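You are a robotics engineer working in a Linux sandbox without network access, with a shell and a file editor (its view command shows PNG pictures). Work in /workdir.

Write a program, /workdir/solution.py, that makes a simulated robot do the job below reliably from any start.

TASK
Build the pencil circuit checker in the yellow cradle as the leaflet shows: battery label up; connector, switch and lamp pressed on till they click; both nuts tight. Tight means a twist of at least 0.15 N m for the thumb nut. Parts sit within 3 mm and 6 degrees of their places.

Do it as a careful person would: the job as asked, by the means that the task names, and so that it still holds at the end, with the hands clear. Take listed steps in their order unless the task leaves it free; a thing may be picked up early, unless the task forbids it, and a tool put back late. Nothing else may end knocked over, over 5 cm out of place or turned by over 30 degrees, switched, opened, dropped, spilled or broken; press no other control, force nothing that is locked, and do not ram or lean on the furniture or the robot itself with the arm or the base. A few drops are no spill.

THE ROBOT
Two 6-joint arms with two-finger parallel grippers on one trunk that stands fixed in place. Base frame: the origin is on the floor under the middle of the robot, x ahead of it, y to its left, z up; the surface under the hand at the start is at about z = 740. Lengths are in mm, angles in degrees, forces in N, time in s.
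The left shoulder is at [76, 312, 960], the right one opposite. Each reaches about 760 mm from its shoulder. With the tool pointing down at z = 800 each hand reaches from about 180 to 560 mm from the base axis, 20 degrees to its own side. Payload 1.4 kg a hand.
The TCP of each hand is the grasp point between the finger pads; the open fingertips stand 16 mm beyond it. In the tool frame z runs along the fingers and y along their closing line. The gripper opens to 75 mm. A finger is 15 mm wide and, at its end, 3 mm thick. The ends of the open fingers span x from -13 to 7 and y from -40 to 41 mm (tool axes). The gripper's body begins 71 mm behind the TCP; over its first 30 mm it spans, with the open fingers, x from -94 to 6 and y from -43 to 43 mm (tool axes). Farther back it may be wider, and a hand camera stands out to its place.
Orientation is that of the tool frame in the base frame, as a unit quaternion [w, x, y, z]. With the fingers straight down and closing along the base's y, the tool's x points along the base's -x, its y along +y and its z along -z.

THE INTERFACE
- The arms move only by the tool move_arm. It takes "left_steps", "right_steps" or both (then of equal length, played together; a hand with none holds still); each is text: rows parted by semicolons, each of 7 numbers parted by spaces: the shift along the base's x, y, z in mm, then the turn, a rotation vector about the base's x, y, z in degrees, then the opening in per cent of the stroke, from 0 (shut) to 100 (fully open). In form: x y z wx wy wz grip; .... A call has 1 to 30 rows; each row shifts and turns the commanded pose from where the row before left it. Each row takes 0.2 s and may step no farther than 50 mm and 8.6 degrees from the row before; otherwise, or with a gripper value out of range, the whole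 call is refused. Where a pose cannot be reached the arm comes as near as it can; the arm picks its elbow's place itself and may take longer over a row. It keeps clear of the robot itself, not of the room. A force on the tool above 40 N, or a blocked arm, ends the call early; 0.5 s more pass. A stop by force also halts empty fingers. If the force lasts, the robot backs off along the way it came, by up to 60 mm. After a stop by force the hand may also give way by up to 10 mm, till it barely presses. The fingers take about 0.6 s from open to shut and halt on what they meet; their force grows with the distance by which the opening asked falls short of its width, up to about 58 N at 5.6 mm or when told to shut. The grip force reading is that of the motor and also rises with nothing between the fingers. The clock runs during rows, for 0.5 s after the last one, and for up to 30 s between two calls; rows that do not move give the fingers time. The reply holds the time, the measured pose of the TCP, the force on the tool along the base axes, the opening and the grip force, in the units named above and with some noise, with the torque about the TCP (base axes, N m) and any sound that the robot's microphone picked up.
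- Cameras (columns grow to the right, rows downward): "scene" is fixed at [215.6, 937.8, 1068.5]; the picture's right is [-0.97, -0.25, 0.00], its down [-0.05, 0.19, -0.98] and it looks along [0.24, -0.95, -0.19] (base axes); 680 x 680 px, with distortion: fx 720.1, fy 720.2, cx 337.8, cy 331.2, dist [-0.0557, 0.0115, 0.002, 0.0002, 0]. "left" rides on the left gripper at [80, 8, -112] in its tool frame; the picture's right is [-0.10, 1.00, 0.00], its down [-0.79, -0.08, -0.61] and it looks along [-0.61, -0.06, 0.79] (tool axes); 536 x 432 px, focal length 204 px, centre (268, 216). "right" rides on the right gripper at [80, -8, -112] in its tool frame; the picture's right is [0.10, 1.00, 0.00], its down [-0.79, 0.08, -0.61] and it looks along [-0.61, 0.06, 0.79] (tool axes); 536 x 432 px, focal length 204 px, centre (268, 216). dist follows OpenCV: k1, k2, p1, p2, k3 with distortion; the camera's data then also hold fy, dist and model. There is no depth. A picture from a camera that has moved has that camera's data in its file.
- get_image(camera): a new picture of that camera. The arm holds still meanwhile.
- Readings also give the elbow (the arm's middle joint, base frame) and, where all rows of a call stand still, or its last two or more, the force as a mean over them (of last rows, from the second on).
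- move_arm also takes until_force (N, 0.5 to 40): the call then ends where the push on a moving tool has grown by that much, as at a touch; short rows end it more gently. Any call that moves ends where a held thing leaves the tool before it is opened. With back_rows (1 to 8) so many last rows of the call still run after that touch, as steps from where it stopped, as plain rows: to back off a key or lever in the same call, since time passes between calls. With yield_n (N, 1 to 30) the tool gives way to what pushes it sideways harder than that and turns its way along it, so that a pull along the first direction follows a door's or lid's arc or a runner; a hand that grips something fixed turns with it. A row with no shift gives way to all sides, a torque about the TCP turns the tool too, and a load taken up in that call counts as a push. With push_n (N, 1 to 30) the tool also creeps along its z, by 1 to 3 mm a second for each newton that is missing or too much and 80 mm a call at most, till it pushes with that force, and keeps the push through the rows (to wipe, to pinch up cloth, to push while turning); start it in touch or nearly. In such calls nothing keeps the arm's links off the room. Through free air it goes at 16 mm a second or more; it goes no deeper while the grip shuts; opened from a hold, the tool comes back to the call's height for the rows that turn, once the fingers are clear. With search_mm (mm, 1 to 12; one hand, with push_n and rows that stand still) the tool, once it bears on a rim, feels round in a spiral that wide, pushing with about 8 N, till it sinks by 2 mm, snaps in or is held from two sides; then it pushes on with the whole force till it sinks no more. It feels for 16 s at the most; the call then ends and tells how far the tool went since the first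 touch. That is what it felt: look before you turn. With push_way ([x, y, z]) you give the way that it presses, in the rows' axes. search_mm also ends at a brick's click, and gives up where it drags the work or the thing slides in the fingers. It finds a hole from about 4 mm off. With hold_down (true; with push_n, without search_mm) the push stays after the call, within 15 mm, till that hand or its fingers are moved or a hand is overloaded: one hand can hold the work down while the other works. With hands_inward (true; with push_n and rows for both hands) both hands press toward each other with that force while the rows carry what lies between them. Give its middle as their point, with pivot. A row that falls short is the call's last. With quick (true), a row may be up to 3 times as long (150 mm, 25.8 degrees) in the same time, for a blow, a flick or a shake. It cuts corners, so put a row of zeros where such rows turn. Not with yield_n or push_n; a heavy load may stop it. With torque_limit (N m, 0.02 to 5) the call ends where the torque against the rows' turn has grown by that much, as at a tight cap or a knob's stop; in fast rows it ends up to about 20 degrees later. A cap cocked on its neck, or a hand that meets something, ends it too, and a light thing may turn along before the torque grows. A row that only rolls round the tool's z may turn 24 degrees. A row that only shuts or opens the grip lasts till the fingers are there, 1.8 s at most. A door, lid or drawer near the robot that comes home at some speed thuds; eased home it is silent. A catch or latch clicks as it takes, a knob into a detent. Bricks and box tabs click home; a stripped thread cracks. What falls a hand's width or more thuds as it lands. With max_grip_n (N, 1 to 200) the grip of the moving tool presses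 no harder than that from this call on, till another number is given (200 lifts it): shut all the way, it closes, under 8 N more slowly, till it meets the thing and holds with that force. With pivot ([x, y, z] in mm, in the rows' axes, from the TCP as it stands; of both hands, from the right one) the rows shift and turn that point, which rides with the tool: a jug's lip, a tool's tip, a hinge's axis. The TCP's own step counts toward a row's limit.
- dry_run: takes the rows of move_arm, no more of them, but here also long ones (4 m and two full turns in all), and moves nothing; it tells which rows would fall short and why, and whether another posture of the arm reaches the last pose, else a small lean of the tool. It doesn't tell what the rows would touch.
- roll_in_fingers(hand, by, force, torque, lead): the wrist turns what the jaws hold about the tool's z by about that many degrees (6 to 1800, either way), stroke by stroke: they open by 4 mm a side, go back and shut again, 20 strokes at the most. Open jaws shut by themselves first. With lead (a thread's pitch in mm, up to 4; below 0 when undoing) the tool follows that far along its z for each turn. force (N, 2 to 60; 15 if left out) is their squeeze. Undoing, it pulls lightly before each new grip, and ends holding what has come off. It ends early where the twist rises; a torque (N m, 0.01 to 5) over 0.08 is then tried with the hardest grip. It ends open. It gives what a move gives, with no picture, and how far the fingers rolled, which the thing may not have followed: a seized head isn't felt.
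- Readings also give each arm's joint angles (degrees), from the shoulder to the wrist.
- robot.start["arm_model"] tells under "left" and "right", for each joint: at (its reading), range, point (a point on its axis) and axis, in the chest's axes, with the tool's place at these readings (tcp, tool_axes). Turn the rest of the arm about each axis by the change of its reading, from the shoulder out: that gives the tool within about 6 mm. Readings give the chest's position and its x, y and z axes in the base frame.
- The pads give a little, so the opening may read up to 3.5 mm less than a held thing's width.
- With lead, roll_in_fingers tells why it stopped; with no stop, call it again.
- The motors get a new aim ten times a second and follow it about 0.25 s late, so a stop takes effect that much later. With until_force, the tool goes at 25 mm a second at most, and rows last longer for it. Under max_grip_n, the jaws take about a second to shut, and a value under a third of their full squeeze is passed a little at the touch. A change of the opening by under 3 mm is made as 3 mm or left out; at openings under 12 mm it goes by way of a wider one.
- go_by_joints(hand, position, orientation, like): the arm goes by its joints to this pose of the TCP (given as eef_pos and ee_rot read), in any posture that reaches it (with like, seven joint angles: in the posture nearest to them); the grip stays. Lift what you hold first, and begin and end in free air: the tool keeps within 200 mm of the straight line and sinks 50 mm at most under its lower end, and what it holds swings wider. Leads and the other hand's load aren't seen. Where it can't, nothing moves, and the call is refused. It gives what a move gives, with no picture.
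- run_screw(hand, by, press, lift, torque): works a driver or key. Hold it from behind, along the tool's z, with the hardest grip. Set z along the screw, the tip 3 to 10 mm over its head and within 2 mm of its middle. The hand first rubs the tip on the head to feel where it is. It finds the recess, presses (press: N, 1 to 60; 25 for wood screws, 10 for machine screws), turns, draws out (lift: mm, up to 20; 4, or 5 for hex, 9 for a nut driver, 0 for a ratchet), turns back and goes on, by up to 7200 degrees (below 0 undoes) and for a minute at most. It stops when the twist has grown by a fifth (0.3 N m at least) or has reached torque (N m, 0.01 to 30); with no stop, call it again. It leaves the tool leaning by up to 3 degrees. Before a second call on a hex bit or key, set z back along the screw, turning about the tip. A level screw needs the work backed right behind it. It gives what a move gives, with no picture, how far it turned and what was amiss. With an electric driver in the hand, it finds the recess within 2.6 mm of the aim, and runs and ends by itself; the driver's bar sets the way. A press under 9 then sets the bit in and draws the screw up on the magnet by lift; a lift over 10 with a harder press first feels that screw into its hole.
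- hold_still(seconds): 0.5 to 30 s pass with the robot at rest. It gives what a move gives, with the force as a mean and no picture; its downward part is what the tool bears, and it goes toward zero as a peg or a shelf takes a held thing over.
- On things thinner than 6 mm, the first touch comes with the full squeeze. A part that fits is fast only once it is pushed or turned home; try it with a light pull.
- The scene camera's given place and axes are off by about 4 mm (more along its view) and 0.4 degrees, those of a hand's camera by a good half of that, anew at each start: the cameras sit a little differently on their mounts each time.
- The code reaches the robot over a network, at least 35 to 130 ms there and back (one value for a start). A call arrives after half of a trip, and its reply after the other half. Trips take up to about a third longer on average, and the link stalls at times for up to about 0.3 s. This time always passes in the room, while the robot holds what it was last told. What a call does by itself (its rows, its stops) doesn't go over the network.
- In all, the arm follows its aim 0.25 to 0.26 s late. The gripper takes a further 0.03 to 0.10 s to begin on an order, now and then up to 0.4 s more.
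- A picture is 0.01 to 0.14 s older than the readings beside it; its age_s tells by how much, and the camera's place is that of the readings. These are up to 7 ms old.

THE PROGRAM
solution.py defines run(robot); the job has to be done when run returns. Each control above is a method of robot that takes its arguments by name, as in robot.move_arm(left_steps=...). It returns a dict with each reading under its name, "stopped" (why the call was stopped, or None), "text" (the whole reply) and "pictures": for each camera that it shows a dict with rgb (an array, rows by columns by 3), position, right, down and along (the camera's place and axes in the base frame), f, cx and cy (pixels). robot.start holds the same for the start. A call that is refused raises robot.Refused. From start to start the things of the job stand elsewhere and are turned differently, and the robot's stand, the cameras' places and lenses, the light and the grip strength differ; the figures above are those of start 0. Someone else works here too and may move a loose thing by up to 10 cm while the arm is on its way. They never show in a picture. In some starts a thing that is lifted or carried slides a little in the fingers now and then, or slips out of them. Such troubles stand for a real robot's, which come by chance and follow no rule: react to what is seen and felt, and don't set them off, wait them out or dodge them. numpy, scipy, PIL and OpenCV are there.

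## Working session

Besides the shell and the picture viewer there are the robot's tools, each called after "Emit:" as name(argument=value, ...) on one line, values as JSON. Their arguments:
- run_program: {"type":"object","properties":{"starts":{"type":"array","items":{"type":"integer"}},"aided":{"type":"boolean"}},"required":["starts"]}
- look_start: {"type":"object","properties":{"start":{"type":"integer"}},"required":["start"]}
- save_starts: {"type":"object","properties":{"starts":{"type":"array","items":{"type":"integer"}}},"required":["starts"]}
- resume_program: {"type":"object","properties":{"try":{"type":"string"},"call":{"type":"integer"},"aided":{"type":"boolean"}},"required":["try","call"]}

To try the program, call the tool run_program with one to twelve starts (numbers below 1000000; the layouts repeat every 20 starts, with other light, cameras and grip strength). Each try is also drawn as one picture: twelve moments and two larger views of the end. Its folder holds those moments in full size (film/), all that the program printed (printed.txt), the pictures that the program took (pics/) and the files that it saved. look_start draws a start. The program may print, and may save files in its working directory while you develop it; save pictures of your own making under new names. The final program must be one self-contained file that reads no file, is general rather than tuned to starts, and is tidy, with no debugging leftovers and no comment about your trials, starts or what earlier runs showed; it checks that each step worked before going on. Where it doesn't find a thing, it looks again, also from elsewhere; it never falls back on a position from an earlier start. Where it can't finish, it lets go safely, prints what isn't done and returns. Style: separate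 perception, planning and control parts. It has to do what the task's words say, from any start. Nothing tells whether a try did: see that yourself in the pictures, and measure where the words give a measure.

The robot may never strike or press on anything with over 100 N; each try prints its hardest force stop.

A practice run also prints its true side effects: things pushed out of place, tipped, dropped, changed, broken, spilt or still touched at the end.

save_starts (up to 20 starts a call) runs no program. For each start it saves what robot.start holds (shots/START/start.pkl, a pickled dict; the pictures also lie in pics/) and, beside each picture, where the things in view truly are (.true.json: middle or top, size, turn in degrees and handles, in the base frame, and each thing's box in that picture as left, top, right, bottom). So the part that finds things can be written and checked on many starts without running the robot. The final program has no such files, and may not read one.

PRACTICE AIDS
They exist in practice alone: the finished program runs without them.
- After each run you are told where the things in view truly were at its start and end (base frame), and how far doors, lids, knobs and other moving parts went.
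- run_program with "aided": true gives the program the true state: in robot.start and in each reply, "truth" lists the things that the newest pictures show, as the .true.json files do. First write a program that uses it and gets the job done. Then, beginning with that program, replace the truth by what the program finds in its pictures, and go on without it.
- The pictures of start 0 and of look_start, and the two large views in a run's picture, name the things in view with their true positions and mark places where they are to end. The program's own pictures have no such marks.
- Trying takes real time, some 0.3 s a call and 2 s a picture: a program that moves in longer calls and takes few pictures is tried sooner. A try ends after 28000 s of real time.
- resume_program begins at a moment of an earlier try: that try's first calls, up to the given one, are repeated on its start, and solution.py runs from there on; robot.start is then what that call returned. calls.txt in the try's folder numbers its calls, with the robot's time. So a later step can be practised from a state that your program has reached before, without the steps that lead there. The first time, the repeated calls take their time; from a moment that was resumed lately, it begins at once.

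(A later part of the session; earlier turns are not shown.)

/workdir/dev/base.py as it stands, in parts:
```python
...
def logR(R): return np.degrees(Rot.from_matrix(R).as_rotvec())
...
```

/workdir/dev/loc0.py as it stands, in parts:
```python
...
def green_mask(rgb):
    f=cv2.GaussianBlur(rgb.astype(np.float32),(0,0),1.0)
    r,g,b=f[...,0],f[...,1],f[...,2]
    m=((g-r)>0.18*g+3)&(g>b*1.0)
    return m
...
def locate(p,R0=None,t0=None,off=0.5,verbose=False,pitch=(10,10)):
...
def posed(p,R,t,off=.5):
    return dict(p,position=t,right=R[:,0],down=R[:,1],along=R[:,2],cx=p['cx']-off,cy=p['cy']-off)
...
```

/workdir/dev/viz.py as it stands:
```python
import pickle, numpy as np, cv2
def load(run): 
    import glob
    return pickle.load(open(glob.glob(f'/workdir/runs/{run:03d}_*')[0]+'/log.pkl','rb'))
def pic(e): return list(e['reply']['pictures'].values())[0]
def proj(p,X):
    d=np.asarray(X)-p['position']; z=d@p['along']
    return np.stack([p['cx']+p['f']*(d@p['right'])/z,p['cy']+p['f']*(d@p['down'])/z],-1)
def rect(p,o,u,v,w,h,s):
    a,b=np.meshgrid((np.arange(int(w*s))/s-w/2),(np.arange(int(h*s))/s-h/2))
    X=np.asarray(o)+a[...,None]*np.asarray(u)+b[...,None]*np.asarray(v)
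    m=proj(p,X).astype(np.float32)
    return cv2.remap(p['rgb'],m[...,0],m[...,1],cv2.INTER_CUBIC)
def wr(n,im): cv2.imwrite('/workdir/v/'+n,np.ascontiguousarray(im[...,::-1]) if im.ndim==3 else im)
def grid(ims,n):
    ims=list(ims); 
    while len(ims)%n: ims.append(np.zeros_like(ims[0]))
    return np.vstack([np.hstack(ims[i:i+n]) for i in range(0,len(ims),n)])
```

```bash
cd /workdir && cat >> dev/loc0.py <<'E'
def heavy(p,R,t):
    q=posed(p,R,t)
    m=cv2.erode(cv2.morphologyEx(green_mask(p['rgb']).astype(np.uint8),cv2.MORPH_CLOSE,np.ones((3,3),np.uint8)),np.ones((7,7),np.uint8),borderValue=0,borderType=cv2.BORDER_CONSTANT)>0
    I=np.log(p['rgb'].astype(np.float32)@np.float32([.4,.45,.15])+8)
    w=m.astype(np.float32); I=I-cv2.GaussianBlur(I*w,(0,0),4)/np.maximum(cv2.GaussianBlur(w,(0,0),4),1e-3)
    y,x=np.nonzero(m); D=np.c_[(x-q['cx'])/p['f'],(y-q['cy'])/p['f'],np.ones(len(x))]@R.T
    lam=t[2]/-D[:,2]; X=t+D*lam[:,None]; ok=(lam>0)&(lam<300); out=[]
    for a in (0,1):
        k=np.round(X[:,a]/10); on=ok&(abs(X[:,a]-10*k)<.8); k=k.astype(int)%5
        out.append(np.array([I[y,x][on&(k==j)].mean() for j in range(5)]))
    return out
def full(p,board):
    t0=p['position']-[*board,752]
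    R,t,e=locate(p,t0=t0)
    h=heavy(p,R,t)
    for a,ph in ((0,0),(1,3)):
        t[a]+=10*(ph-np.argmax(h[a])); t[a]=t0[a]+(t[a]-t0[a]+25)%50-25
    return R,t,h,e['good'].mean()
E
sed -i 's/^if __name__.*/if False:/' dev/loc0.py; python3 - <<'E'
import sys; sys.path.insert(0,'dev')
from loc0 import *
np.set_printoptions(suppress=True,linewidth=200)
P={}
for run,board in ((4,(325,55)),(5,(425,-45))):
  L=load(run)
  for i,e in enumerate(L):
    if e['kind']!='pic' or (run==4 and (i<15 or 35<i<43)): continue
    p=pic(e)
    try: R,t,h,g=full(p,board)
    except Exception as x: print(i,x); continue
    R0=np.c_[p['right'],p['down'],p['along']]; t0=p['position']-[*board,752]
    P[run,i]=posed(p,R,t)
    tcp=t-R@np.array([[.1,1,0],[-.79,.08,-.61],[-.61,.06,.79]])@[80,-8,-112]+[*board,752]
    if run==5: print(i,(t-t0).round(2),logR(R@R0.T).round(2),'%.2f'%g,[round(float(np.sort(x)[-1]/np.sort(x)[-2]),1) for x in h], *(('cmd',e['cp'],'read',e['last']['right_eef_pos'],'true',tcp.round(2)) if i>68 else ()))
pickle.dump(P,open('dev/posed.pkl','wb'))
E
```

```text
4 [ 0.27  2.36 -1.26] [-2.28 -1.73 -0.2 ] 0.69 [2.0, 1.6]
8 [ 5.66 -5.5  -6.25] [-1.94 -3.1  -0.83] 0.21 [2.0, 1.4]
12 [-2.45  1.79  2.21] [-2.52 -1.66 -0.67] 0.70 [2.2, 1.4]
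16 [-2.85  0.94  1.84] [-2.15 -0.77 -1.38] 0.66 [2.1, 1.5]
20 [-3.26  2.76  1.38] [-2.22 -0.57 -1.13] 0.69 [2.1, 1.4]
24 [-2.48  2.9   2.28] [-2.68 -1.5  -0.49] 0.77 [2.0, 1.8]
28 [-3.12  4.99  2.24] [-2.81 -1.32 -0.36] 0.76 [1.9, 2.3]
32 [ 0.12  3.15 -1.67] [-2.45 -1.42 -0.16] 0.71 [1.9, 1.7]
36 [-0.66  5.57 -1.  ] [-2.48 -1.28 -0.17] 0.66 [1.4, 1.7]
40 [-0.11  6.99  2.82] [-0.61 -0.1  -1.06] 0.85 [nan, 1.9]
44 [-1.2   8.37  2.02] [-1.1   0.53 -1.29] 0.70 [1.5, 1.2]
48 [-0.74  4.21  2.76] [-0.97 -0.04 -1.4 ] 0.71 [2.2, 1.3]
52 [-1.5   6.58  2.48] [-0.94  0.24 -1.48] 0.58 [1.2, 1.4]
56 [ 3.41 -2.78  4.27] [-0.86 -4.93 -0.87] 0.66 [1.9, 1.9]
57 [ 1.45  3.02 -4.44] [-2.87 -1.95  0.55] 0.75 [2.1, 1.4]
59 [ 2.94 -3.09  4.39] [-0.89 -4.86 -0.97] 0.63 [2.0, 1.7]
60 [ 0.63  4.46 -4.8 ] [-2.78 -1.85  0.68] 0.75 [2.1, 1.4]
62 [ 2.9  -3.23  4.34] [-0.9  -4.86 -0.97] 0.64 [2.0, 2.0]
63 [-1.83  4.   -8.21] [-3.02 -1.54  0.95] 0.81 [2.0, 1.6]
65 [ 2.87 -3.16  4.27] [-0.91 -4.87 -0.97] 0.62 [2.0, 1.9]
66 [-1.85  4.19 -7.91] [-3.04 -1.64  0.93] 0.79 [2.1, 1.7]
69 [ 0.65  3.49 -1.78] [-2.71 -1.53  0.64] 0.72 [2.0, 1.4] cmd [ 400. -120.  800.] read [399.9, -118.8, 801.2] true [ 404.29 -120.04  801.18]
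71 [ 0.85  3.21 -2.81] [-2.72 -1.51  0.72] 0.71 [2.0, 1.4] cmd [ 401. -120.  800.] read [400.1, -118.8, 800.4] true [ 404.5  -119.99  799.72]
73 [ 0.84  3.25 -2.75] [-2.72 -1.5   0.62] 0.71 [2.0, 1.4] cmd [ 402. -120.  800.] read [401.3, -118.1, 800.8] true [ 405.64 -119.47  800.35]
75 [ 0.98  3.27 -2.89] [-2.69 -1.55  0.67] 0.72 [2.0, 1.4] cmd [ 403. -120.  800.] read [402.1, -117.8, 800.4] true [ 406.83 -118.91  799.93]
77 [ 0.85  3.69 -2.86] [-2.68 -1.55  0.78] 0.72 [2.0, 1.4] cmd [ 404. -120.  800.] read [403.8, -117.9, 800.5] true [ 408.04 -118.41  800.05]
79 [ 1.    3.61 -3.02] [-2.69 -1.53  0.75] 0.72 [2.0, 1.4] cmd [ 403. -120.  800.] read [403.6, -117.8, 800.7] true [ 408.04 -118.4   800.05]
81 [ 0.85  3.22 -2.97] [-2.72 -1.5   0.7 ] 0.72 [2.1, 1.4] cmd [ 402. -120.  800.] read [402.2, -117.8, 800.1] true [ 406.83 -118.99  799.32]
83 [ 0.88  3.17 -3.09] [-2.72 -1.5   0.69] 0.71 [2.0, 1.4] cmd [ 401. -120.  800.] read [402.2, -117.9, 800.1] true [ 406.71 -119.04  799.27]
85 [ 0.92  3.07 -3.2 ] [-2.73 -1.47  0.69] 0.71 [2.1, 1.4] cmd [ 400. -120.  800.] read [400.8, -118.2, 799.4] true [ 405.19 -119.78  798.4 ]
87 [ 1.07  2.92 -3.16] [-2.76 -1.42  0.67] 0.71 [2.0, 1.4] cmd [ 399. -120.  800.] read [398.0, -119.3, 798.2] true [ 402.29 -120.95  797.03]
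89 [ 0.94  2.62 -3.56] [-2.74 -1.46  0.64] 0.71 [2.0, 1.4] cmd [ 398. -120.  800.] read [397.7, -118.7, 799.1] true [ 402.23 -120.7   797.86]
91 [ 1.01  2.61 -3.45] [-2.74 -1.46  0.64] 0.70 [2.0, 1.4] cmd [ 398. -119.  800.] read [397.4, -118.3, 799.1] true [ 402.   -120.32  797.87]
93 [ 1.32  2.58 -3.31] [-2.74 -1.49  0.66] 0.71 [2.0, 1.4] cmd [ 398. -118.  800.] read [398.0, -116.8, 799.7] true [ 402.61 -118.61  798.75]
95 [ 1.29  2.55 -3.15] [-2.74 -1.5   0.66] 0.71 [2.0, 1.4] cmd [ 398. -117.  800.] read [397.9, -116.3, 799.7] true [ 402.56 -118.12  798.86]
97 [ 1.1   2.64 -3.25] [-2.72 -1.53  0.67] 0.71 [2.0, 1.4] cmd [ 398. -116.  800.] read [397.8, -114.8, 800.0] true [ 402.54 -116.61  799.2 ]
99 [ 0.91  2.84 -3.12] [-2.73 -1.51  0.71] 0.70 [2.0, 1.4] cmd [ 398. -117.  800.] read [397.7, -115.2, 799.8] true [ 402.18 -116.75  798.97]
101 [ 0.63  3.59 -3.21] [-2.75 -1.48  0.84] 0.71 [2.1, 1.4] cmd [ 398. -118.  800.] read [397.1, -116.6, 799.2] true [ 401.2  -117.24  798.36]
103 [ 0.55  4.14 -3.29] [-2.72 -1.46  0.95] 0.71 [2.1, 1.4] cmd [ 398. -119.  800.] read [397.7, -117.4, 799.5] true [ 401.22 -117.31  798.38]
105 [ 0.45  4.23 -3.11] [-2.71 -1.46  0.95] 0.71 [2.0, 1.4] cmd [ 398. -120.  800.] read [398.1, -117.9, 799.1] true [ 401.58 -117.84  798.3 ]
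107 [ 0.18  4.17 -3.34] [-2.74 -1.45  0.96] 0.70 [2.1, 1.4] cmd [ 398. -121.  800.] read [397.0, -119.0, 799.0] true [ 400.57 -118.97  797.92]
109 [ 0.14  4.22 -3.32] [-2.76 -1.42  0.93] 0.70 [2.1, 1.4] cmd [ 398. -122.  800.] read [397.1, -120.0, 799.0] true [ 400.58 -120.02  797.79]
111 [ 0.17  4.24 -3.28] [-2.74 -1.43  0.95] 0.71 [2.0, 1.4] cmd [ 398. -122.  801.] read [397.4, -120.4, 800.0] true [ 400.93 -120.53  798.79]
113 [ 0.35  4.04 -3.41] [-2.74 -1.44  0.92] 0.70 [2.1, 1.4] cmd [ 398. -122.  802.] read [397.4, -120.2, 800.5] true [ 401.12 -120.47  799.24]
115 [ 0.34  4.24 -3.54] [-2.73 -1.47  0.89] 0.70 [2.0, 1.4] cmd [ 398. -122.  803.] read [397.6, -120.6, 800.8] true [ 401.51 -120.71  799.5 ]
117 [ 0.61  3.81 -3.34] [-2.71 -1.5   0.84] 0.71 [2.0, 1.4] cmd [ 398. -122.  804.] read [398.0, -120.1, 802.4] true [ 402.16 -120.4   801.46]
119 [ 0.6   3.89 -3.3 ] [-2.71 -1.5   0.84] 0.71 [2.0, 1.4] cmd [ 398. -122.  803.] read [398.0, -120.1, 802.4] true [ 402.15 -120.42  801.49]
121 [ 0.83  3.7  -3.28] [-2.72 -1.46  0.82] 0.71 [2.1, 1.4] cmd [ 398. -122.  802.] read [397.1, -120.3, 801.8] true [ 401.03 -120.98  800.85]
123 [ 0.68  3.66 -2.84] [-2.71 -1.48  0.82] 0.71 [2.1, 1.4] cmd [ 398. -122.  801.] read [397.4, -120.1, 801.4] true [ 401.26 -120.89  800.95]
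125 [ 0.62  3.62 -2.91] [-2.72 -1.48  0.82] 0.71 [2.1, 1.5] cmd [ 398. -122.  800.] read [396.9, -120.4, 801.2] true [ 400.95 -121.04  800.44]
127 [ 0.57  3.63 -2.8 ] [-2.71 -1.49  0.82] 0.71 [2.0, 1.5] cmd [ 398. -122.  799.] read [396.9, -120.4, 801.1] true [ 401.01 -121.02  800.46]
129 [ 0.62  3.58 -2.67] [-2.7  -1.49  0.82] 0.71 [2.0, 1.4] cmd [ 398. -122.  798.] read [397.3, -120.0, 799.9] true [ 401.34 -120.85  799.35]/workdir/dev/loc0.py:77: RuntimeWarning: Mean of empty slice.
  out.append(np.array([I[y,x][on&(k==j)].mean() for j in range(5)]))
numpy/_core/_methods.py:144: RuntimeWarning: invalid value encountered in divide
  ret = ret.dtype.type(ret / rcount)
```

```bash
cd /workdir && python3 - <<'E'
import sys; sys.path.insert(0,'dev')
from viz import *
L=load(5)
def crop(i,x0,y0,w,h,s): return cv2.resize(pic(L[i])['rgb'][y0:y0+h,x0:x0+w],None,fx=s,fy=s,interpolation=cv2.INTER_CUBIC)[::-1,::-1]
wr('a.png',grid([crop(i,0,0,536,230,1.8) for i in (4,8,16,20,24,36)],2))
wr('b.png',np.vstack([grid([crop(i,198,0,140,180,3) for i in (40,44,48,52)],4),grid([crop(i,128,60,280,250,1.5) for i in (56,59,62,65)],4)]))
E
```

```text
(no output)
```

View /workdir/v/a.png

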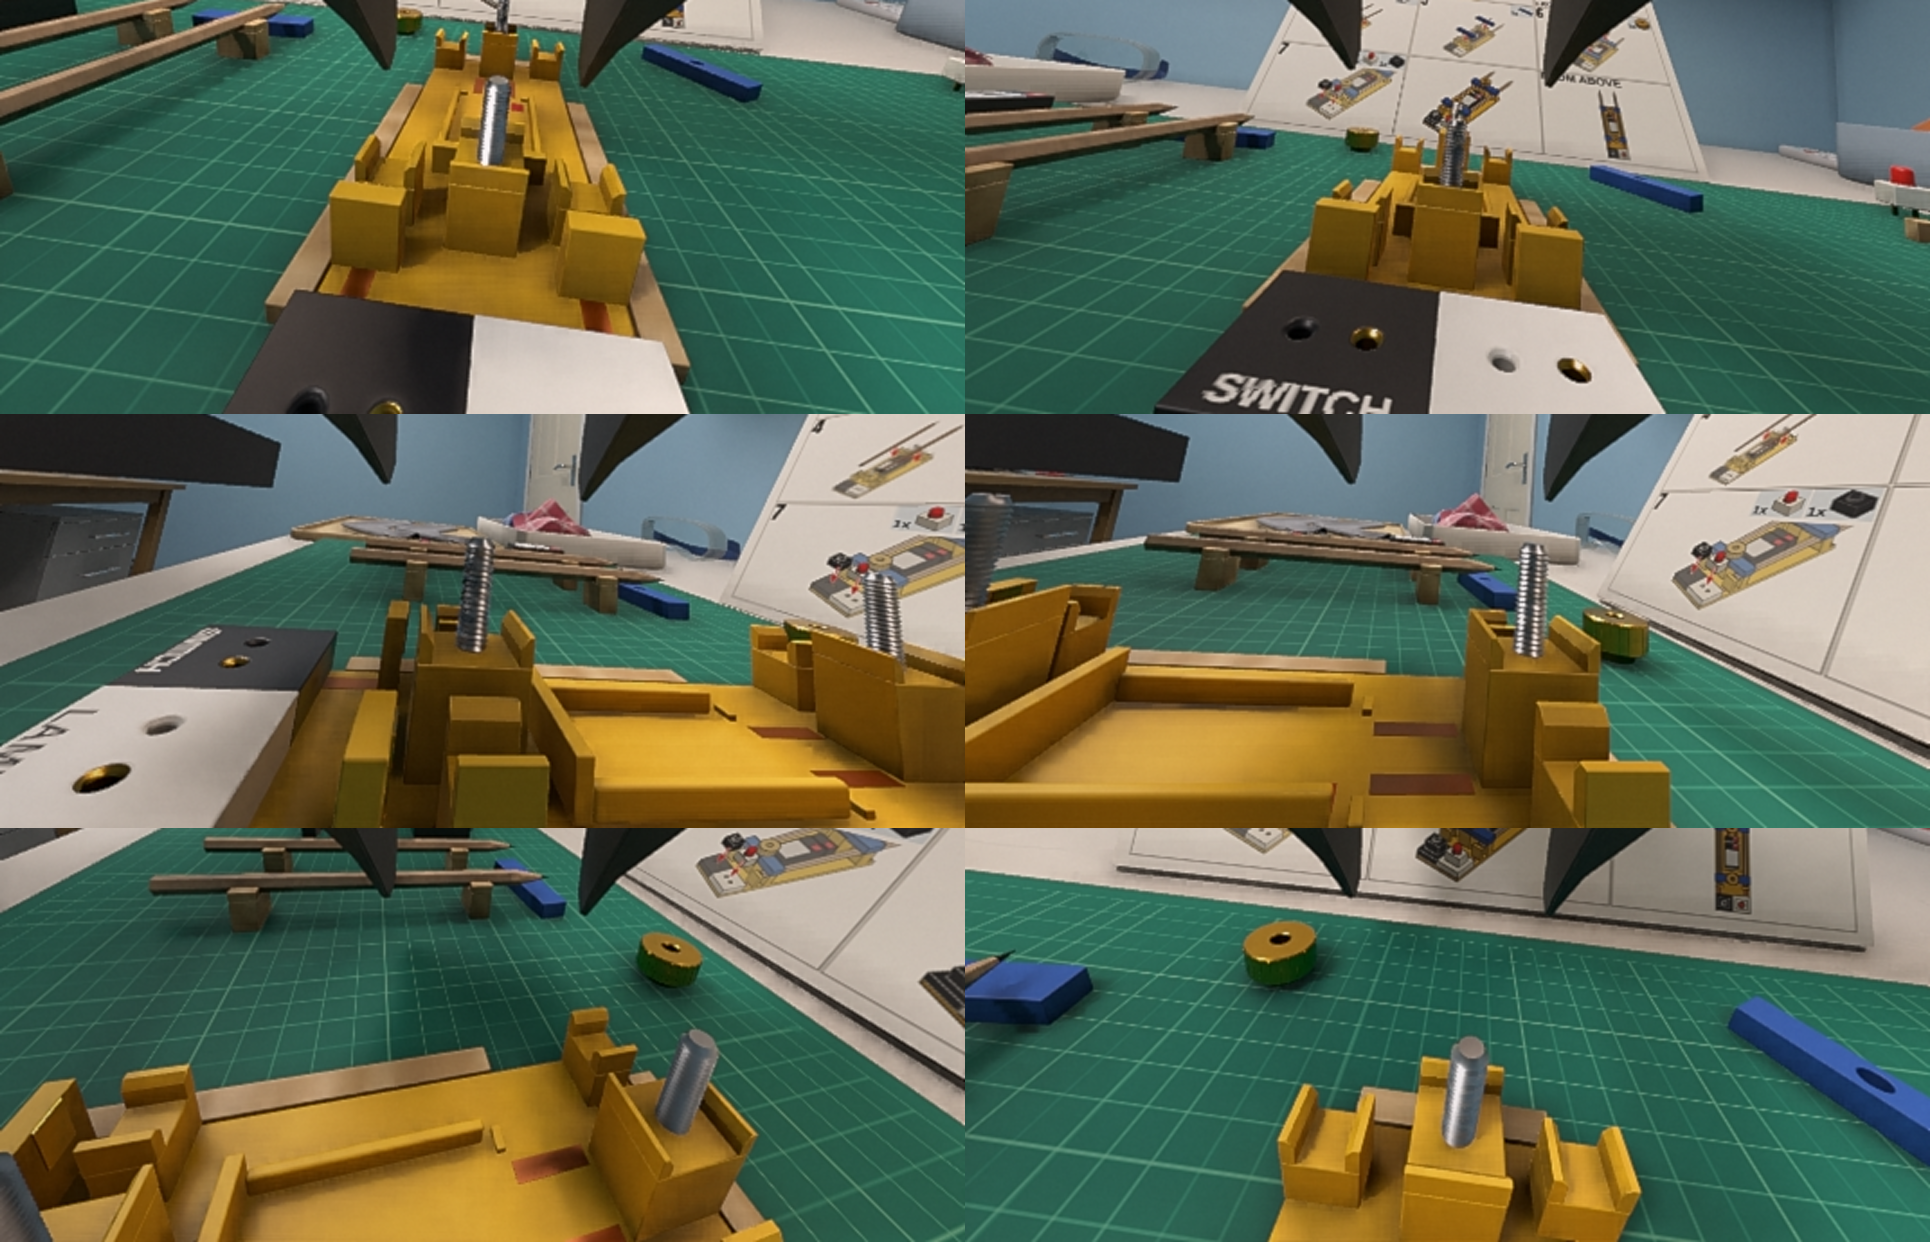

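View /workdir/v/b.png

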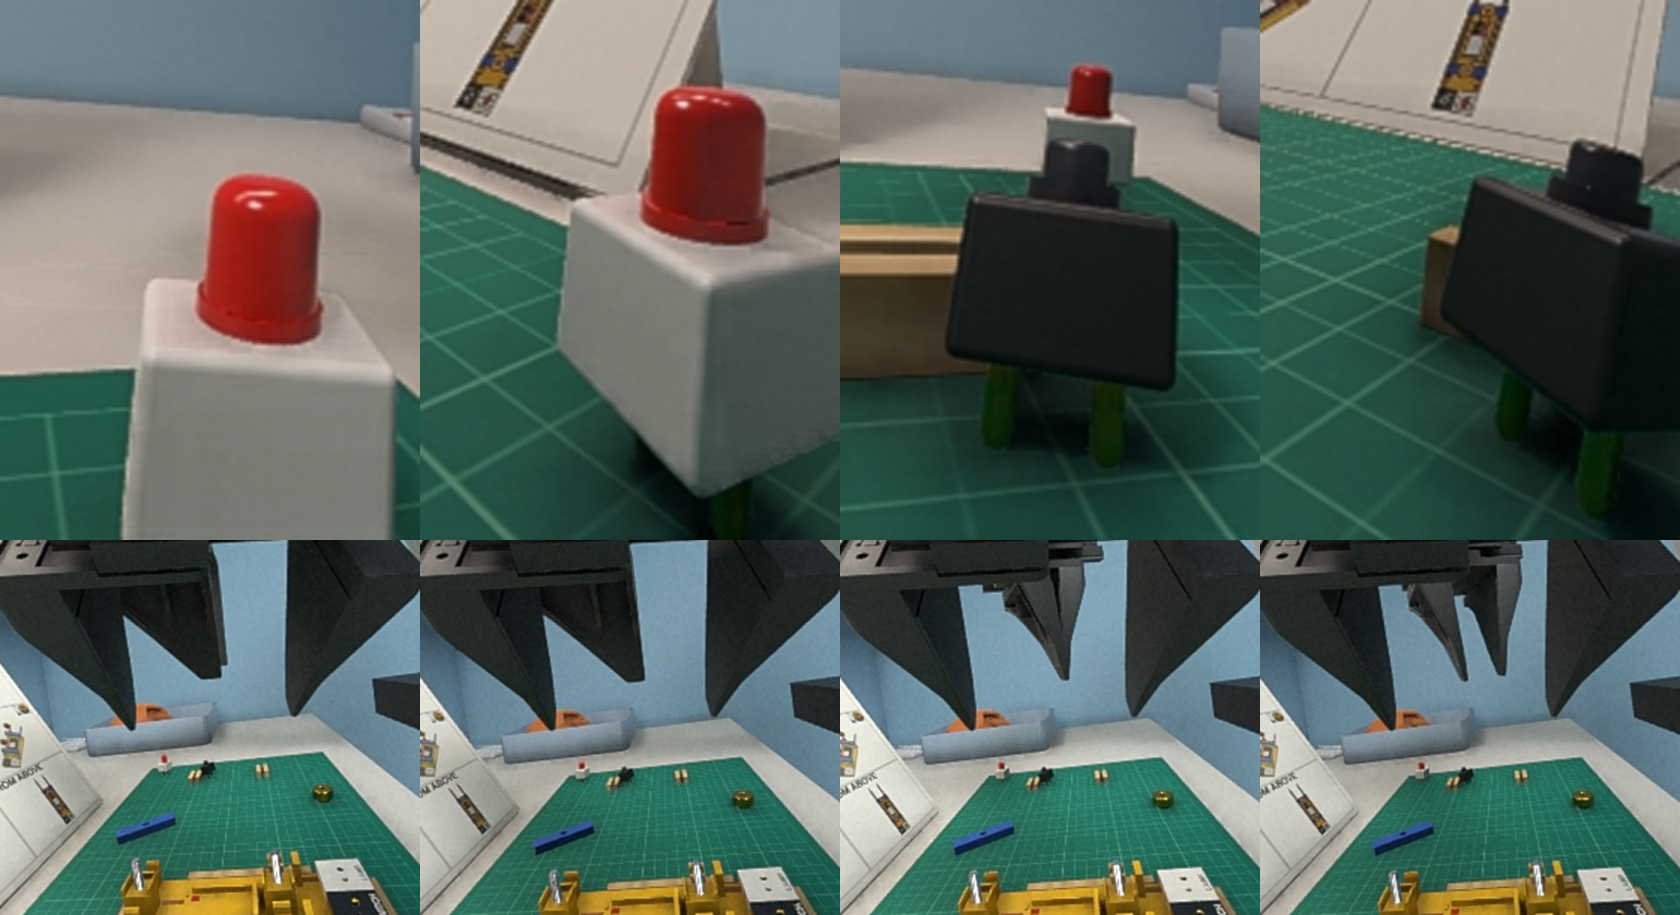

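```bash
cd /workdir && cat > dev/tri.py <<'E'
import sys; sys.path.insert(0,'dev')
from viz import *
np.set_printoptions(suppress=True,linewidth=200,precision=1)
P=pickle.load(open('dev/posed.pkl','rb'))
def ray(X,Y):
    i=[(4,8),(16,20),(24,36)][int(Y//414)][int(X//965)]; p=P[5,i]
    u=536-(X%965)/1.8-.5; v=230-(Y%414)/1.8-.5
    d=p['right']*(u-p['cx'])/p['f']+p['down']*(v-p['cy'])/p['f']+p['along']
    return p['position'],d/np.linalg.norm(d)
def tri(n,*px):
    A=np.zeros((3,3));b=np.zeros(3); rs=[ray(*q) for q in px]
    for o,d in rs: M=np.eye(3)-np.outer(d,d); A+=M; b+=M@o
    X=np.linalg.solve(A,b); print(n,X,[round(float(np.linalg.norm(np.cross(X-o,d))),1) for o,d in rs])
def on(n,q,ax,v):
    o,d=ray(*q); print(n,o+d*(v-o[ax])/d[ax])
tri('far stud top',(1470,1046),(697,1038),(1533,547))
tri('far pillar lip near top -y',(1508,1178),(662,1163),(1483,645))
tri('far pillar body near top -y',(1506,1197),(662,1182),(1487,672))
tri('far pillar lip near top +y',(1406,1165),(592,1073),(1468,610))
tri('far pillar lip far top -y',(1503,1065),(757,1130),(1601,647))
tri('far pillar foot near -y',(652,1239),(1482,787))
tri('copper +y near -y corner',(517,1183),(1374,735))
tri('wall +y far top',(482,1122),(1353,684),(710,694))
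tri('rear wall +y top front',(247,1158),(1130,649))
tri('notch far +y outer lip top near',(1281,1123),(569,1013))
tri('notch far +y outer lip top far',(1305,1084),(607,1009))
tri('near stud top',(499,79),(479,541))
tri('stop -y top outer near',(643,237),(343,758))
tri('stop -y top inner near',(569,227),(362,691))
tri('stop +y top outer near',(330,197),(392,601))
tri('socket far edge mid',(473,316),(297,690))
tri('socket far edge +y',(297,291),(337,631))
tri('near pillar lip near top -y',(529,172),(413,634))
tri('hole brass switch',(386,411),(234,661))
for n,q in dict(lampA=(101,778),lampB=(166,726),swA=(234,661),swB=(257,642)).items(): on(n,q,2,13)
for n,q in dict(wall_in_foot_near=(1118,702),wall_in_foot_far=(1351,707),lip0=(1363,700),lip1=(1364,716),lip2=(1371,716),lipm=(1352,800),cop0=(1374,722),cop1=(1456,737),cop2=(1370,795),cop3=(1474,795),plate_edge=(1420,676)).items(): on(n,q,2,3)
E
python3 dev/tri.py
```

```text
far stud top [50.2  0.5 41.7] [0.5, 0.3, 0.3]
far pillar lip near top -y [40.4 -7.4 26.2] [1.4, 0.2, 1.3]
far pillar body near top -y [40.9 -7.9 22.1] [0.7, 0.3, 0.9]
far pillar lip near top +y [39.5  8.5 26.9] [1.8, 2.1, 0.4]
far pillar lip far top -y [60.5 -7.6 26.8] [0.3, 0.4, 0.5]
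far pillar foot near -y [41.4 -9.2  7.1] [1.4, 1.4]
copper +y near -y corner [23.2  5.4  4.9] [0.2, 0.2]
wall +y far top [18.2 14.9  9.3] [0.4, 0.2, 0.4]
rear wall +y top front [-25.5  14.7  14.2] [0.0, 0.0]
notch far +y outer lip top near [47.1 31.4 20. ] [1.4, 1.4]
notch far +y outer lip top far [56.2 30.2 20.4] [0.2, 0.2]
near stud top [-44.1  -0.1  42.1] [0.5, 0.5]
stop -y top outer near [-60.8 -29.4  21.9] [0.1, 0.1]
stop -y top inner near [-61.  -15.8  22. ] [0.2, 0.2]
stop +y top outer near [-60.7  29.7  21.8] [0.1, 0.1]
socket far edge mid [-73.4   0.3  14.1] [0.0, 0.0]
socket far edge +y [-73.2  29.5  14. ] [0.1, 0.1]
near pillar lip near top -y [-54.6  -8.1  27.4] [0.7, 0.7]
hole brass switch [-87.4   9.8  14.8] [0.6, 0.6]
lampA [-88.9 -18.4  13. ]
lampB [-88.3  -8.4  13. ]
swA [-89.2  13.2  13. ]
swB [-89.   23.2  13. ]
wall_in_foot_near [-27.4  18.2   3. ]
wall_in_foot_far [18.2 18.5  3. ]
lip0 [20.5 21.5  3. ]
lip1 [21.2 15.3  3. ]
lip2 [22.6 15.3  3. ]
lipm [20.9 -6.8  3. ]
cop0 [23.4 13.2  3. ]
cop1 [39.7  8.7  3. ]
cop2 [23.5 -5.8  3. ]
cop3 [40. -6.  3.]
plate_edge [34.5 34.2  3. ]
```

```bash
cd /workdir && mkdir -p src && cat > src/a_geom.py <<'E'
"""Builds the pencil circuit checker in its cradle.

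The arms' own readings are several degrees off, so every hand picture is registered to the
grid printed on the work mat.  Cradle, fingers and parts are then measured by fitting solid
models to the picture, and each move is corrected by what the camera sees.

Lengths are in mm and angles in degrees.  A pose is a 4 x 4 matrix.  Unless said otherwise,
poses are in the mat frame: origin in the middle of the mat's surface, z up, x along the cradle
from its sockets to its far stud.
"""
import itertools

import cv2
import numpy as np
from scipy.spatial import ConvexHull
from scipy.spatial.transform import Rotation

# ======================================================================================
# Geometry
# ======================================================================================


def rot(vector):
    """Rotation matrix of a rotation vector."""
    return cv2.Rodrigues(np.radians(np.asarray(vector, float)))[0]


def rot_vector(matrix):
    return np.degrees(Rotation.from_matrix(matrix[:3, :3]).as_rotvec())


def pose(place=(0, 0, 0), turn=(0, 0, 0)):
    """Pose from a place and a rotation vector or matrix."""
    result = np.eye(4)
    result[:3, :3] = rot(turn) if np.ndim(turn) == 1 else turn
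    result[:3, 3] = place
    return result


def inv(frame):
    return pose(-frame[:3, :3].T @ frame[:3, 3], frame[:3, :3].T)


def apply(frame, points):
    return np.asarray(points, float) @ frame[:3, :3].T + frame[:3, 3]


def shifted(frame, shift):
    return pose(frame[:3, 3] + shift, frame[:3, :3])


def raised(frame, height):
    return shifted(frame, (0, 0, height))


def moved(frame, step):
    """The pose after a shift and a turn about its own origin, both along the outer axes."""
    return pose(frame[:3, 3] + step[:3], rot(step[3:]) @ frame[:3, :3])


def step_between(start, end):
    return np.r_[end[:3, 3] - start[:3, 3], rot_vector(end[:3, :3] @ start[:3, :3].T)]


def yaw_of(frame, axis=0):
    return np.degrees(np.arctan2(frame[1, axis], frame[0, axis]))


def wrap(value, period=360.0):
    return (value + period / 2) % period - period / 2


def norm(vector):
    return float(np.linalg.norm(vector))


def unit(vectors):
    return vectors / np.maximum(np.linalg.norm(vectors, axis=-1, keepdims=True), 1e-9)


class Solid:
    """A convex body of one colour, with its face planes and points along its edges."""

    def __init__(self, corners, colour, spacing=1.2):
        self.corners = np.array(corners, float)
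        self.colour = colour
        hull = ConvexHull(self.corners)
        _, first, face = np.unique(hull.equations.round(3) + 0.0, axis=0, return_index=True,
                                   return_inverse=True)
        self.planes = hull.equations[first]
        samples = []
        for i, neighbours in enumerate(hull.neighbors):
            for k, j in enumerate(neighbours):
                if i < j and face[i] != face[j]:
                    a, b = self.corners[np.delete(hull.simplices[i], k)]
                    count = max(1, int(norm(b - a) / spacing))
                    rest = np.r_[unit(b - a), hull.equations[i, :3], hull.equations[j, :3]]
                    share = (np.arange(count)[:, None] + 0.5) / count
                    samples.append(np.c_[a + share * (b - a), np.tile(rest, (count, 1))])
        self.points, self.ways, self.side_a, self.side_b = np.hsplit(np.vstack(samples), 4)
        self.sharp = (self.side_a * self.side_b).sum(1) < 0.6

    def edges_seen(self, eye):
        """Which edge points lie on the outline, and which on creases facing the eye."""
        to_eye = unit(eye - self.points)
        a, b = (to_eye * self.side_a).sum(1), (to_eye * self.side_b).sum(1)
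        return a * b < 0, self.sharp & (np.minimum(a, b) > 0.12)

    def entry(self, eye, rays):
        """For each ray, the multiple of it at which it enters the solid (inf if it misses)."""
        slope = rays @ self.planes[:, :3].T.astype(rays.dtype)
        slope[slope == 0] = 1e-9
        reach = (-self.planes[:, :3] @ eye - self.planes[:, 3]).astype(rays.dtype) / slope
        enter = np.where(slope < 0, reach, 0).max(1)
        leave = np.where(slope > 0, reach, np.inf).min(1)
        return np.where(enter < leave, enter, np.inf)

    def distance(self, points):
        """A lower bound on each point's distance from the solid; negative inside."""
        return (points @ self.planes[:, :3].T + self.planes[:, 3]).max(1)


def box(xs, ys, zs, colour):
    return Solid(list(itertools.product(xs, ys, zs)), colour)


def turned(profile, colour, centre=(0, 0), axis=2, sides=20):
    """A body of revolution from (height, radius) pairs."""
    angles = np.arange(sides) * 2 * np.pi / sides
    corners = [(centre[0] + r * np.cos(a), centre[1] + r * np.sin(a), h)
               for h, r in profile for a in angles]
    return Solid(np.roll(corners, axis + 1, axis=1), colour)


E
cat > src/c_view.py <<'E'
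# ======================================================================================
# Perception: pictures and model fitting
# ======================================================================================


class View:
    """A picture with the pose of its camera (x right, y down, z along the view)."""

    def __init__(self, picture, camera=None):
        self.rgb = np.asarray(picture["rgb"], np.float32)
        self.focal = picture["f"]
        self.centre = np.array([picture["cx"], picture["cy"]]) - 0.5
        axes = np.c_[picture["right"], picture["down"], picture["along"]]
        self.told = pose(picture["position"], Rotation.from_matrix(axes).as_matrix())
        self.camera = self.told if camera is None else camera
        self.registered = False
        self.screens = []
        self._colours = None

    @property
    def eye(self):
        return self.camera[:3, 3]

    @property
    def colours(self):
        if self._colours is None:
            self._colours = classify(self.rgb)
        return self._colours

    def project(self, points):
        local = (points - self.eye) @ self.camera[:3, :3]
        return self.centre + self.focal * local[..., :2] / np.maximum(local[..., 2:], 1.0)

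    def local_rays(self, pixels):
        return np.c_[(pixels - self.centre) / self.focal, np.ones(len(pixels))]

    def rays(self, pixels):
        return self.local_rays(pixels) @ self.camera[:3, :3].T

    def on_plane(self, pixels, height):
        rays = self.rays(pixels)
        return self.eye + rays * ((height - self.eye[2]) / np.minimum(rays[:, 2:], -1e-3))

    def inside(self, pixels, margin=3):
        size = np.array(self.rgb.shape[1::-1])
        return np.all((pixels >= margin) & (pixels < size - 1 - margin), axis=-1)


def hidden(eye, points, bodies, slack=0.4):
    """Which points lie behind one of the bodies, each given as (solids, pose)."""
    result = np.zeros(len(points), bool)
    limit = 1 - slack / np.linalg.norm(points - eye, axis=1)
    for solids, frame in bodies:
        local_eye = apply(inv(frame), eye)
        rays = ((points - eye) @ frame[:3, :3]).astype(np.float32)
        for solid in solids:
            result |= solid.entry(local_eye, rays) < limit
    return result


def visible_edges(view, solids, frame, screens):
    """Points (model frame) on the edges that show, and their normals in the picture."""
    eye = apply(inv(frame), view.eye)
    seen = [np.logical_or(*solid.edges_seen(eye)) for solid in solids]
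    points = np.vstack([solid.points[s] for solid, s in zip(solids, seen)])
    ways = np.vstack([solid.ways[s] for solid, s in zip(solids, seen)])
    keep = view.inside(view.project(apply(frame, points)))
    points, ways = points[keep], ways[keep]
    world = apply(frame, points)
    across = unit(np.cross(ways @ frame[:3, :3].T, world - view.eye))
    keep = ~hidden(view.eye, world, [(solids, frame)])
    for side in (-1.2, 1.2):
        keep &= ~hidden(view.eye, world + side * across, screens, slack=4.0)
    points, ways, world = points[keep], ways[keep], world[keep]
    along = unit(view.project(apply(frame, points + ways)) - view.project(world))
    return points, np.c_[-along[:, 1], along[:, 0]]


def nearest_edges(view, pixels, normals, reach):
    """Offset along each normal to the likeliest colour step, and the strength of that step."""
    offsets = np.arange(-reach - 1, reach + 1.01, 0.5)
    profile = 0
    for slide in (-1, 0, 1):
        where = (pixels + slide * normals[:, ::-1] * (1, -1))[:, None] + offsets[:, None] * normals[:, None]
        profile = profile + cv2.remap(view.rgb, where.astype(np.float32), None, cv2.INTER_CUBIC,
                                      borderMode=cv2.BORDER_REPLICATE) / 3
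    step = np.linalg.norm(profile[:, 2:] - profile[:, :-2], axis=2)
    before, here, after = step[:, :-2], step[:, 1:-1], step[:, 2:]
    offsets = offsets[2:-2]
    merit = np.sqrt(here) * ((here >= before) & (here > after)) * np.exp(-0.7 * (offsets / reach) ** 2)
    best = np.arange(len(pixels)), merit.argmax(1)
    curve = np.minimum(before[best] - 2 * here[best] + after[best], -1e-6)
    fine = np.clip(0.25 * (before[best] - after[best]) / curve, -0.25, 0.25)
    return offsets[best[1]] + fine, here[best] * (merit[best] > 0)


E
cat > dev/fitdims.py <<'E'
import sys; sys.path.insert(0,'dev')
exec(open('src/a_geom.py').read()); exec(open('src/c_view.py').read())
from viz import *
np.set_printoptions(suppress=True,linewidth=200,precision=2)
P=pickle.load(open('dev/posed.pkl','rb'))
def V(k):
    p=dict(P[k]); p['cx']+=.5; p['cy']+=.5; return View(p)
def fit(build,par,views,reaches=(4,3,2,2,1.5,1.5),prior=3.):
    """build(par,k)->(solids,frame); every solid must keep its corner order"""
    names=list(par); x=np.array([par[n] for n in names],float); x0=x.copy()
    for reach in reaches:
        H=np.eye(len(x))/prior**2; g=H@(x0-x); cache={}
        tot=[];
        for k,v in views.items():
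            key=getattr(build,'key',lambda k:k[0])(k)
            if key not in cache:
                sol,fr=build(dict(zip(names,x)),k)
                global Solid
                S0=Solid
                class Light:
                    def __init__(s,c,*a,**kw): s.corners=np.array(c,float)
                Solid=Light
                D=[]
                for j in range(len(x)):
                    y=x.copy(); y[j]+=.01; s2,f2=build(dict(zip(names,y)),k)
                    D.append([(apply(f2,b.corners)-apply(fr,a.corners))/.01 for a,b in zip(sol,s2)])
                Solid=S0
                dp=[];pts=[]
                for i,s in enumerate(sol):
                    d=s.corners[None]-s.points[:,None]; t=(d*s.ways[:,None]).sum(2); off=np.linalg.norm(d-t[...,None]*s.ways[:,None],axis=2)
                    w=(off<1e-5)/np.maximum(abs(t),1e-9); w/=w.sum(1)[:,None]
                    dp.append(np.stack([w@D[j][i] for j in range(len(x))],1)); pts.append(s.points)
                from scipy.spatial import cKDTree
                cache[key]=sol,fr,np.vstack(dp),cKDTree(np.vstack(pts))
            sol,fr,dp,tree=cache[key]
            pts,n=visible_edges(v,sol,fr,v.screens)
            if not len(pts): continue
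            W=apply(fr,pts); px=v.project(W); off,st=nearest_edges(v,px,n,reach)
            J=((v.project(W[:,None]+.01*dp[tree.query(pts)[1]])-px[:,None])*n[:,None]).sum(2)/.01
            w=st**2/(st**2+15**2)/(1+(off/(reach*.4))**2)**2
            H+=J.T@(J*w[:,None]); g+=J.T@(w*off); tot.append(np.sqrt((w*off**2).sum()/w.sum()))
        x+=np.linalg.solve(H,g)
    sd=np.sqrt(np.diag(np.linalg.inv(H)))
    print(' '.join('%s=%.2f%s'%(n,a,'?' if s>.4 else '') for n,a,s in zip(names,x,sd))); print('rms',np.array(tot))
    return dict(zip(names,x))
def overlay(v,bodies,size=500,pad=8,flip=True):
    pts=np.vstack([v.project(apply(fr,visible_edges(v,sol,fr,v.screens)[0])) for sol,fr in bodies])
    c=(pts.min(0)+pts.max(0))/2; w=(pts.max(0)-pts.min(0)).max()+2*pad; s=size/w
    M=np.array([[s,0,size/2-s*c[0]],[0,s,size/2-s*c[1]]])
    im=np.clip(cv2.warpAffine(v.rgb,M,(size,size),flags=cv2.INTER_CUBIC),0,255).astype(np.uint8)
    for p in pts*s+M[:,2]: cv2.circle(im,(int(round(p[0])),int(round(p[1]))),1,(255,0,255),-1)
    return im[::-1,::-1] if flip else im
E
cat > dev/f1.py <<'E'
exec(open('dev/fitdims.py').read())
def wall(xs,ys,zs,ch,chz,ax,sgn):
    c=[]
    for x in xs:
        for y in ys:
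            p=[x,y]; inner=p[ax]==(xs,ys)[ax][0]
            c.append((x,y,zs[0]))
            if inner:
                c.append((x,y,zs[1]-chz)); p[ax]+=sgn*ch
            c.append((*p,zs[1]))
    return Solid(c,'yellow')
def cradle(p,k):
    g=type('P',(),p); Y='yellow'
    S=[box((g.x0,g.x1),(-g.w,g.w),(0,g.pl),Y),box((g.x0,g.sx),(0,g.w),(g.pl,g.sz),'black'),box((g.x0,g.sx),(-g.w,0),(g.pl,g.sz),'white')]
    S+=[box((g.rw0,g.rw1),(-g.rww,g.rww),(g.pl,g.rwz),Y)]
    for s in (1,-1):
        S+=[wall((g.sw0,g.sw1),(s*g.swi,s*g.swo),(g.pl,g.swz),g.c1,g.c1z,1,s),box((g.l0,g.l1),(s*g.li,s*g.lo),(g.pl,g.lz),Y),box((g.st0,g.st1),(s*g.sti,s*g.sto),(g.pl,g.stz),Y)]
        S+=[box((g.cu0,g.cu1),(s*g.cui,s*g.cuo),(g.pl,g.pl+.05),'red')]
        for y in (g.h1,g.h2): S+=[turned([(g.sz,g.hr),(g.sz+.05,g.hr)],'black',(g.hx,s*y),sides=12)]
    for x in (g.s0,g.s1):
        S+=[box((x-g.pw,x+g.pw),(-g.py,g.py),(g.pl,g.pz),Y),turned([(g.pz,g.sr),(g.top-.8,g.sr),(g.top,g.sr-.8)],'steel',(x,0),sides=12)]
        for s in (1,-1):
            S+=[wall((x+s*g.pi,x+s*g.pw),(-g.py,g.py),(g.pz,g.plz),g.c2,g.c2z,0,s),box((x-g.nw,x+g.nw),(s*g.ny-g.no,s*g.ny+g.no),(g.pl,g.nz),Y)]
            for t in (1,-1): S+=[wall((x-g.nw,x+g.nw),(s*g.ny+t*g.ni,s*g.ny+t*g.no),(g.nz,g.nlz),g.c3,g.c3z,1,t)]
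    return S,(pose() if k[0]==5 else pose((g.dx,g.dy,0),(0,0,g.dyaw)))
par=dict(x0=-103,x1=60,w=30,pl=4,sx=-73.3,sz=14,rw0=-28.5,rw1=-25.5,rww=15.5,rwz=14,sw0=-25,sw1=18,swi=13.7,swo=15.7,swz=9,c1=1,c1z=1,l0=20.5,l1=21.5,li=9,lo=13,lz=4.8,st0=-60.8,st1=-57.8,sti=16,sto=30,stz=22,cu0=23.4,cu1=40,cui=4.5,cuo=8.5,h1=10,h2=20,hr=2.2,hx=-88.3,s0=-44.5,s1=50.5,pw=9.7,py=8,pz=22.5,sr=3,top=42,pi=7.6,plz=27,c2=1,c2z=1,nw=5,ny=23,no=7,nz=16,ni=4.7,nlz=21,c3=1,c3z=1,dx=0,dy=0,dyaw=0)
views={k:V(k) for k in [(5,i) for i in (4,12,16,20,24,28,32,36)]+[(4,i) for i in (15,17,19,21,23,25,54,56)]}
par=fit(cradle,par,views)
wr('a.png',grid([overlay(views[k],[cradle(par,k)],800) for k in ((5,20),(5,24),(5,32),(5,12))],2))
E
time python3 dev/f1.py
```

```text
x0=-102.87 x1=59.88 w=29.61 pl=5.04 sx=-72.95 sz=13.97 rw0=-29.22 rw1=-26.26 rww=15.88 rwz=13.82 sw0=-25.66 sw1=18.06 swi=13.83 swo=15.66 swz=9.04 c1=1.00? c1z=-0.69 l0=20.67 l1=21.28 li=10.95 lo=13.45 lz=5.04 st0=-60.81 st1=-56.22 sti=16.18 sto=29.86 stz=21.88 cu0=23.17 cu1=39.34 cui=4.93 cuo=9.05 h1=10.07 h2=20.09 hr=2.07 hx=-87.92 s0=-43.85 s1=50.21 pw=9.75 py=7.98 pz=22.15 sr=2.91 top=42.12 pi=7.51 plz=26.98 c2=1.19 c2z=1.93 nw=4.98 ny=23.00 no=6.87 nz=15.52 ni=4.32 nlz=21.50 c3=2.73 c3z=1.69 dx=0.02 dy=0.04 dyaw=-0.00
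rms [0.24 0.27 0.29 0.29 0.24 0.32 0.26 0.29 0.24 0.27 0.27 0.26 0.24 0.26 0.3  0.3 ]
real	0m3.626s
user	0m6.143s
sys	0m0.215s
```

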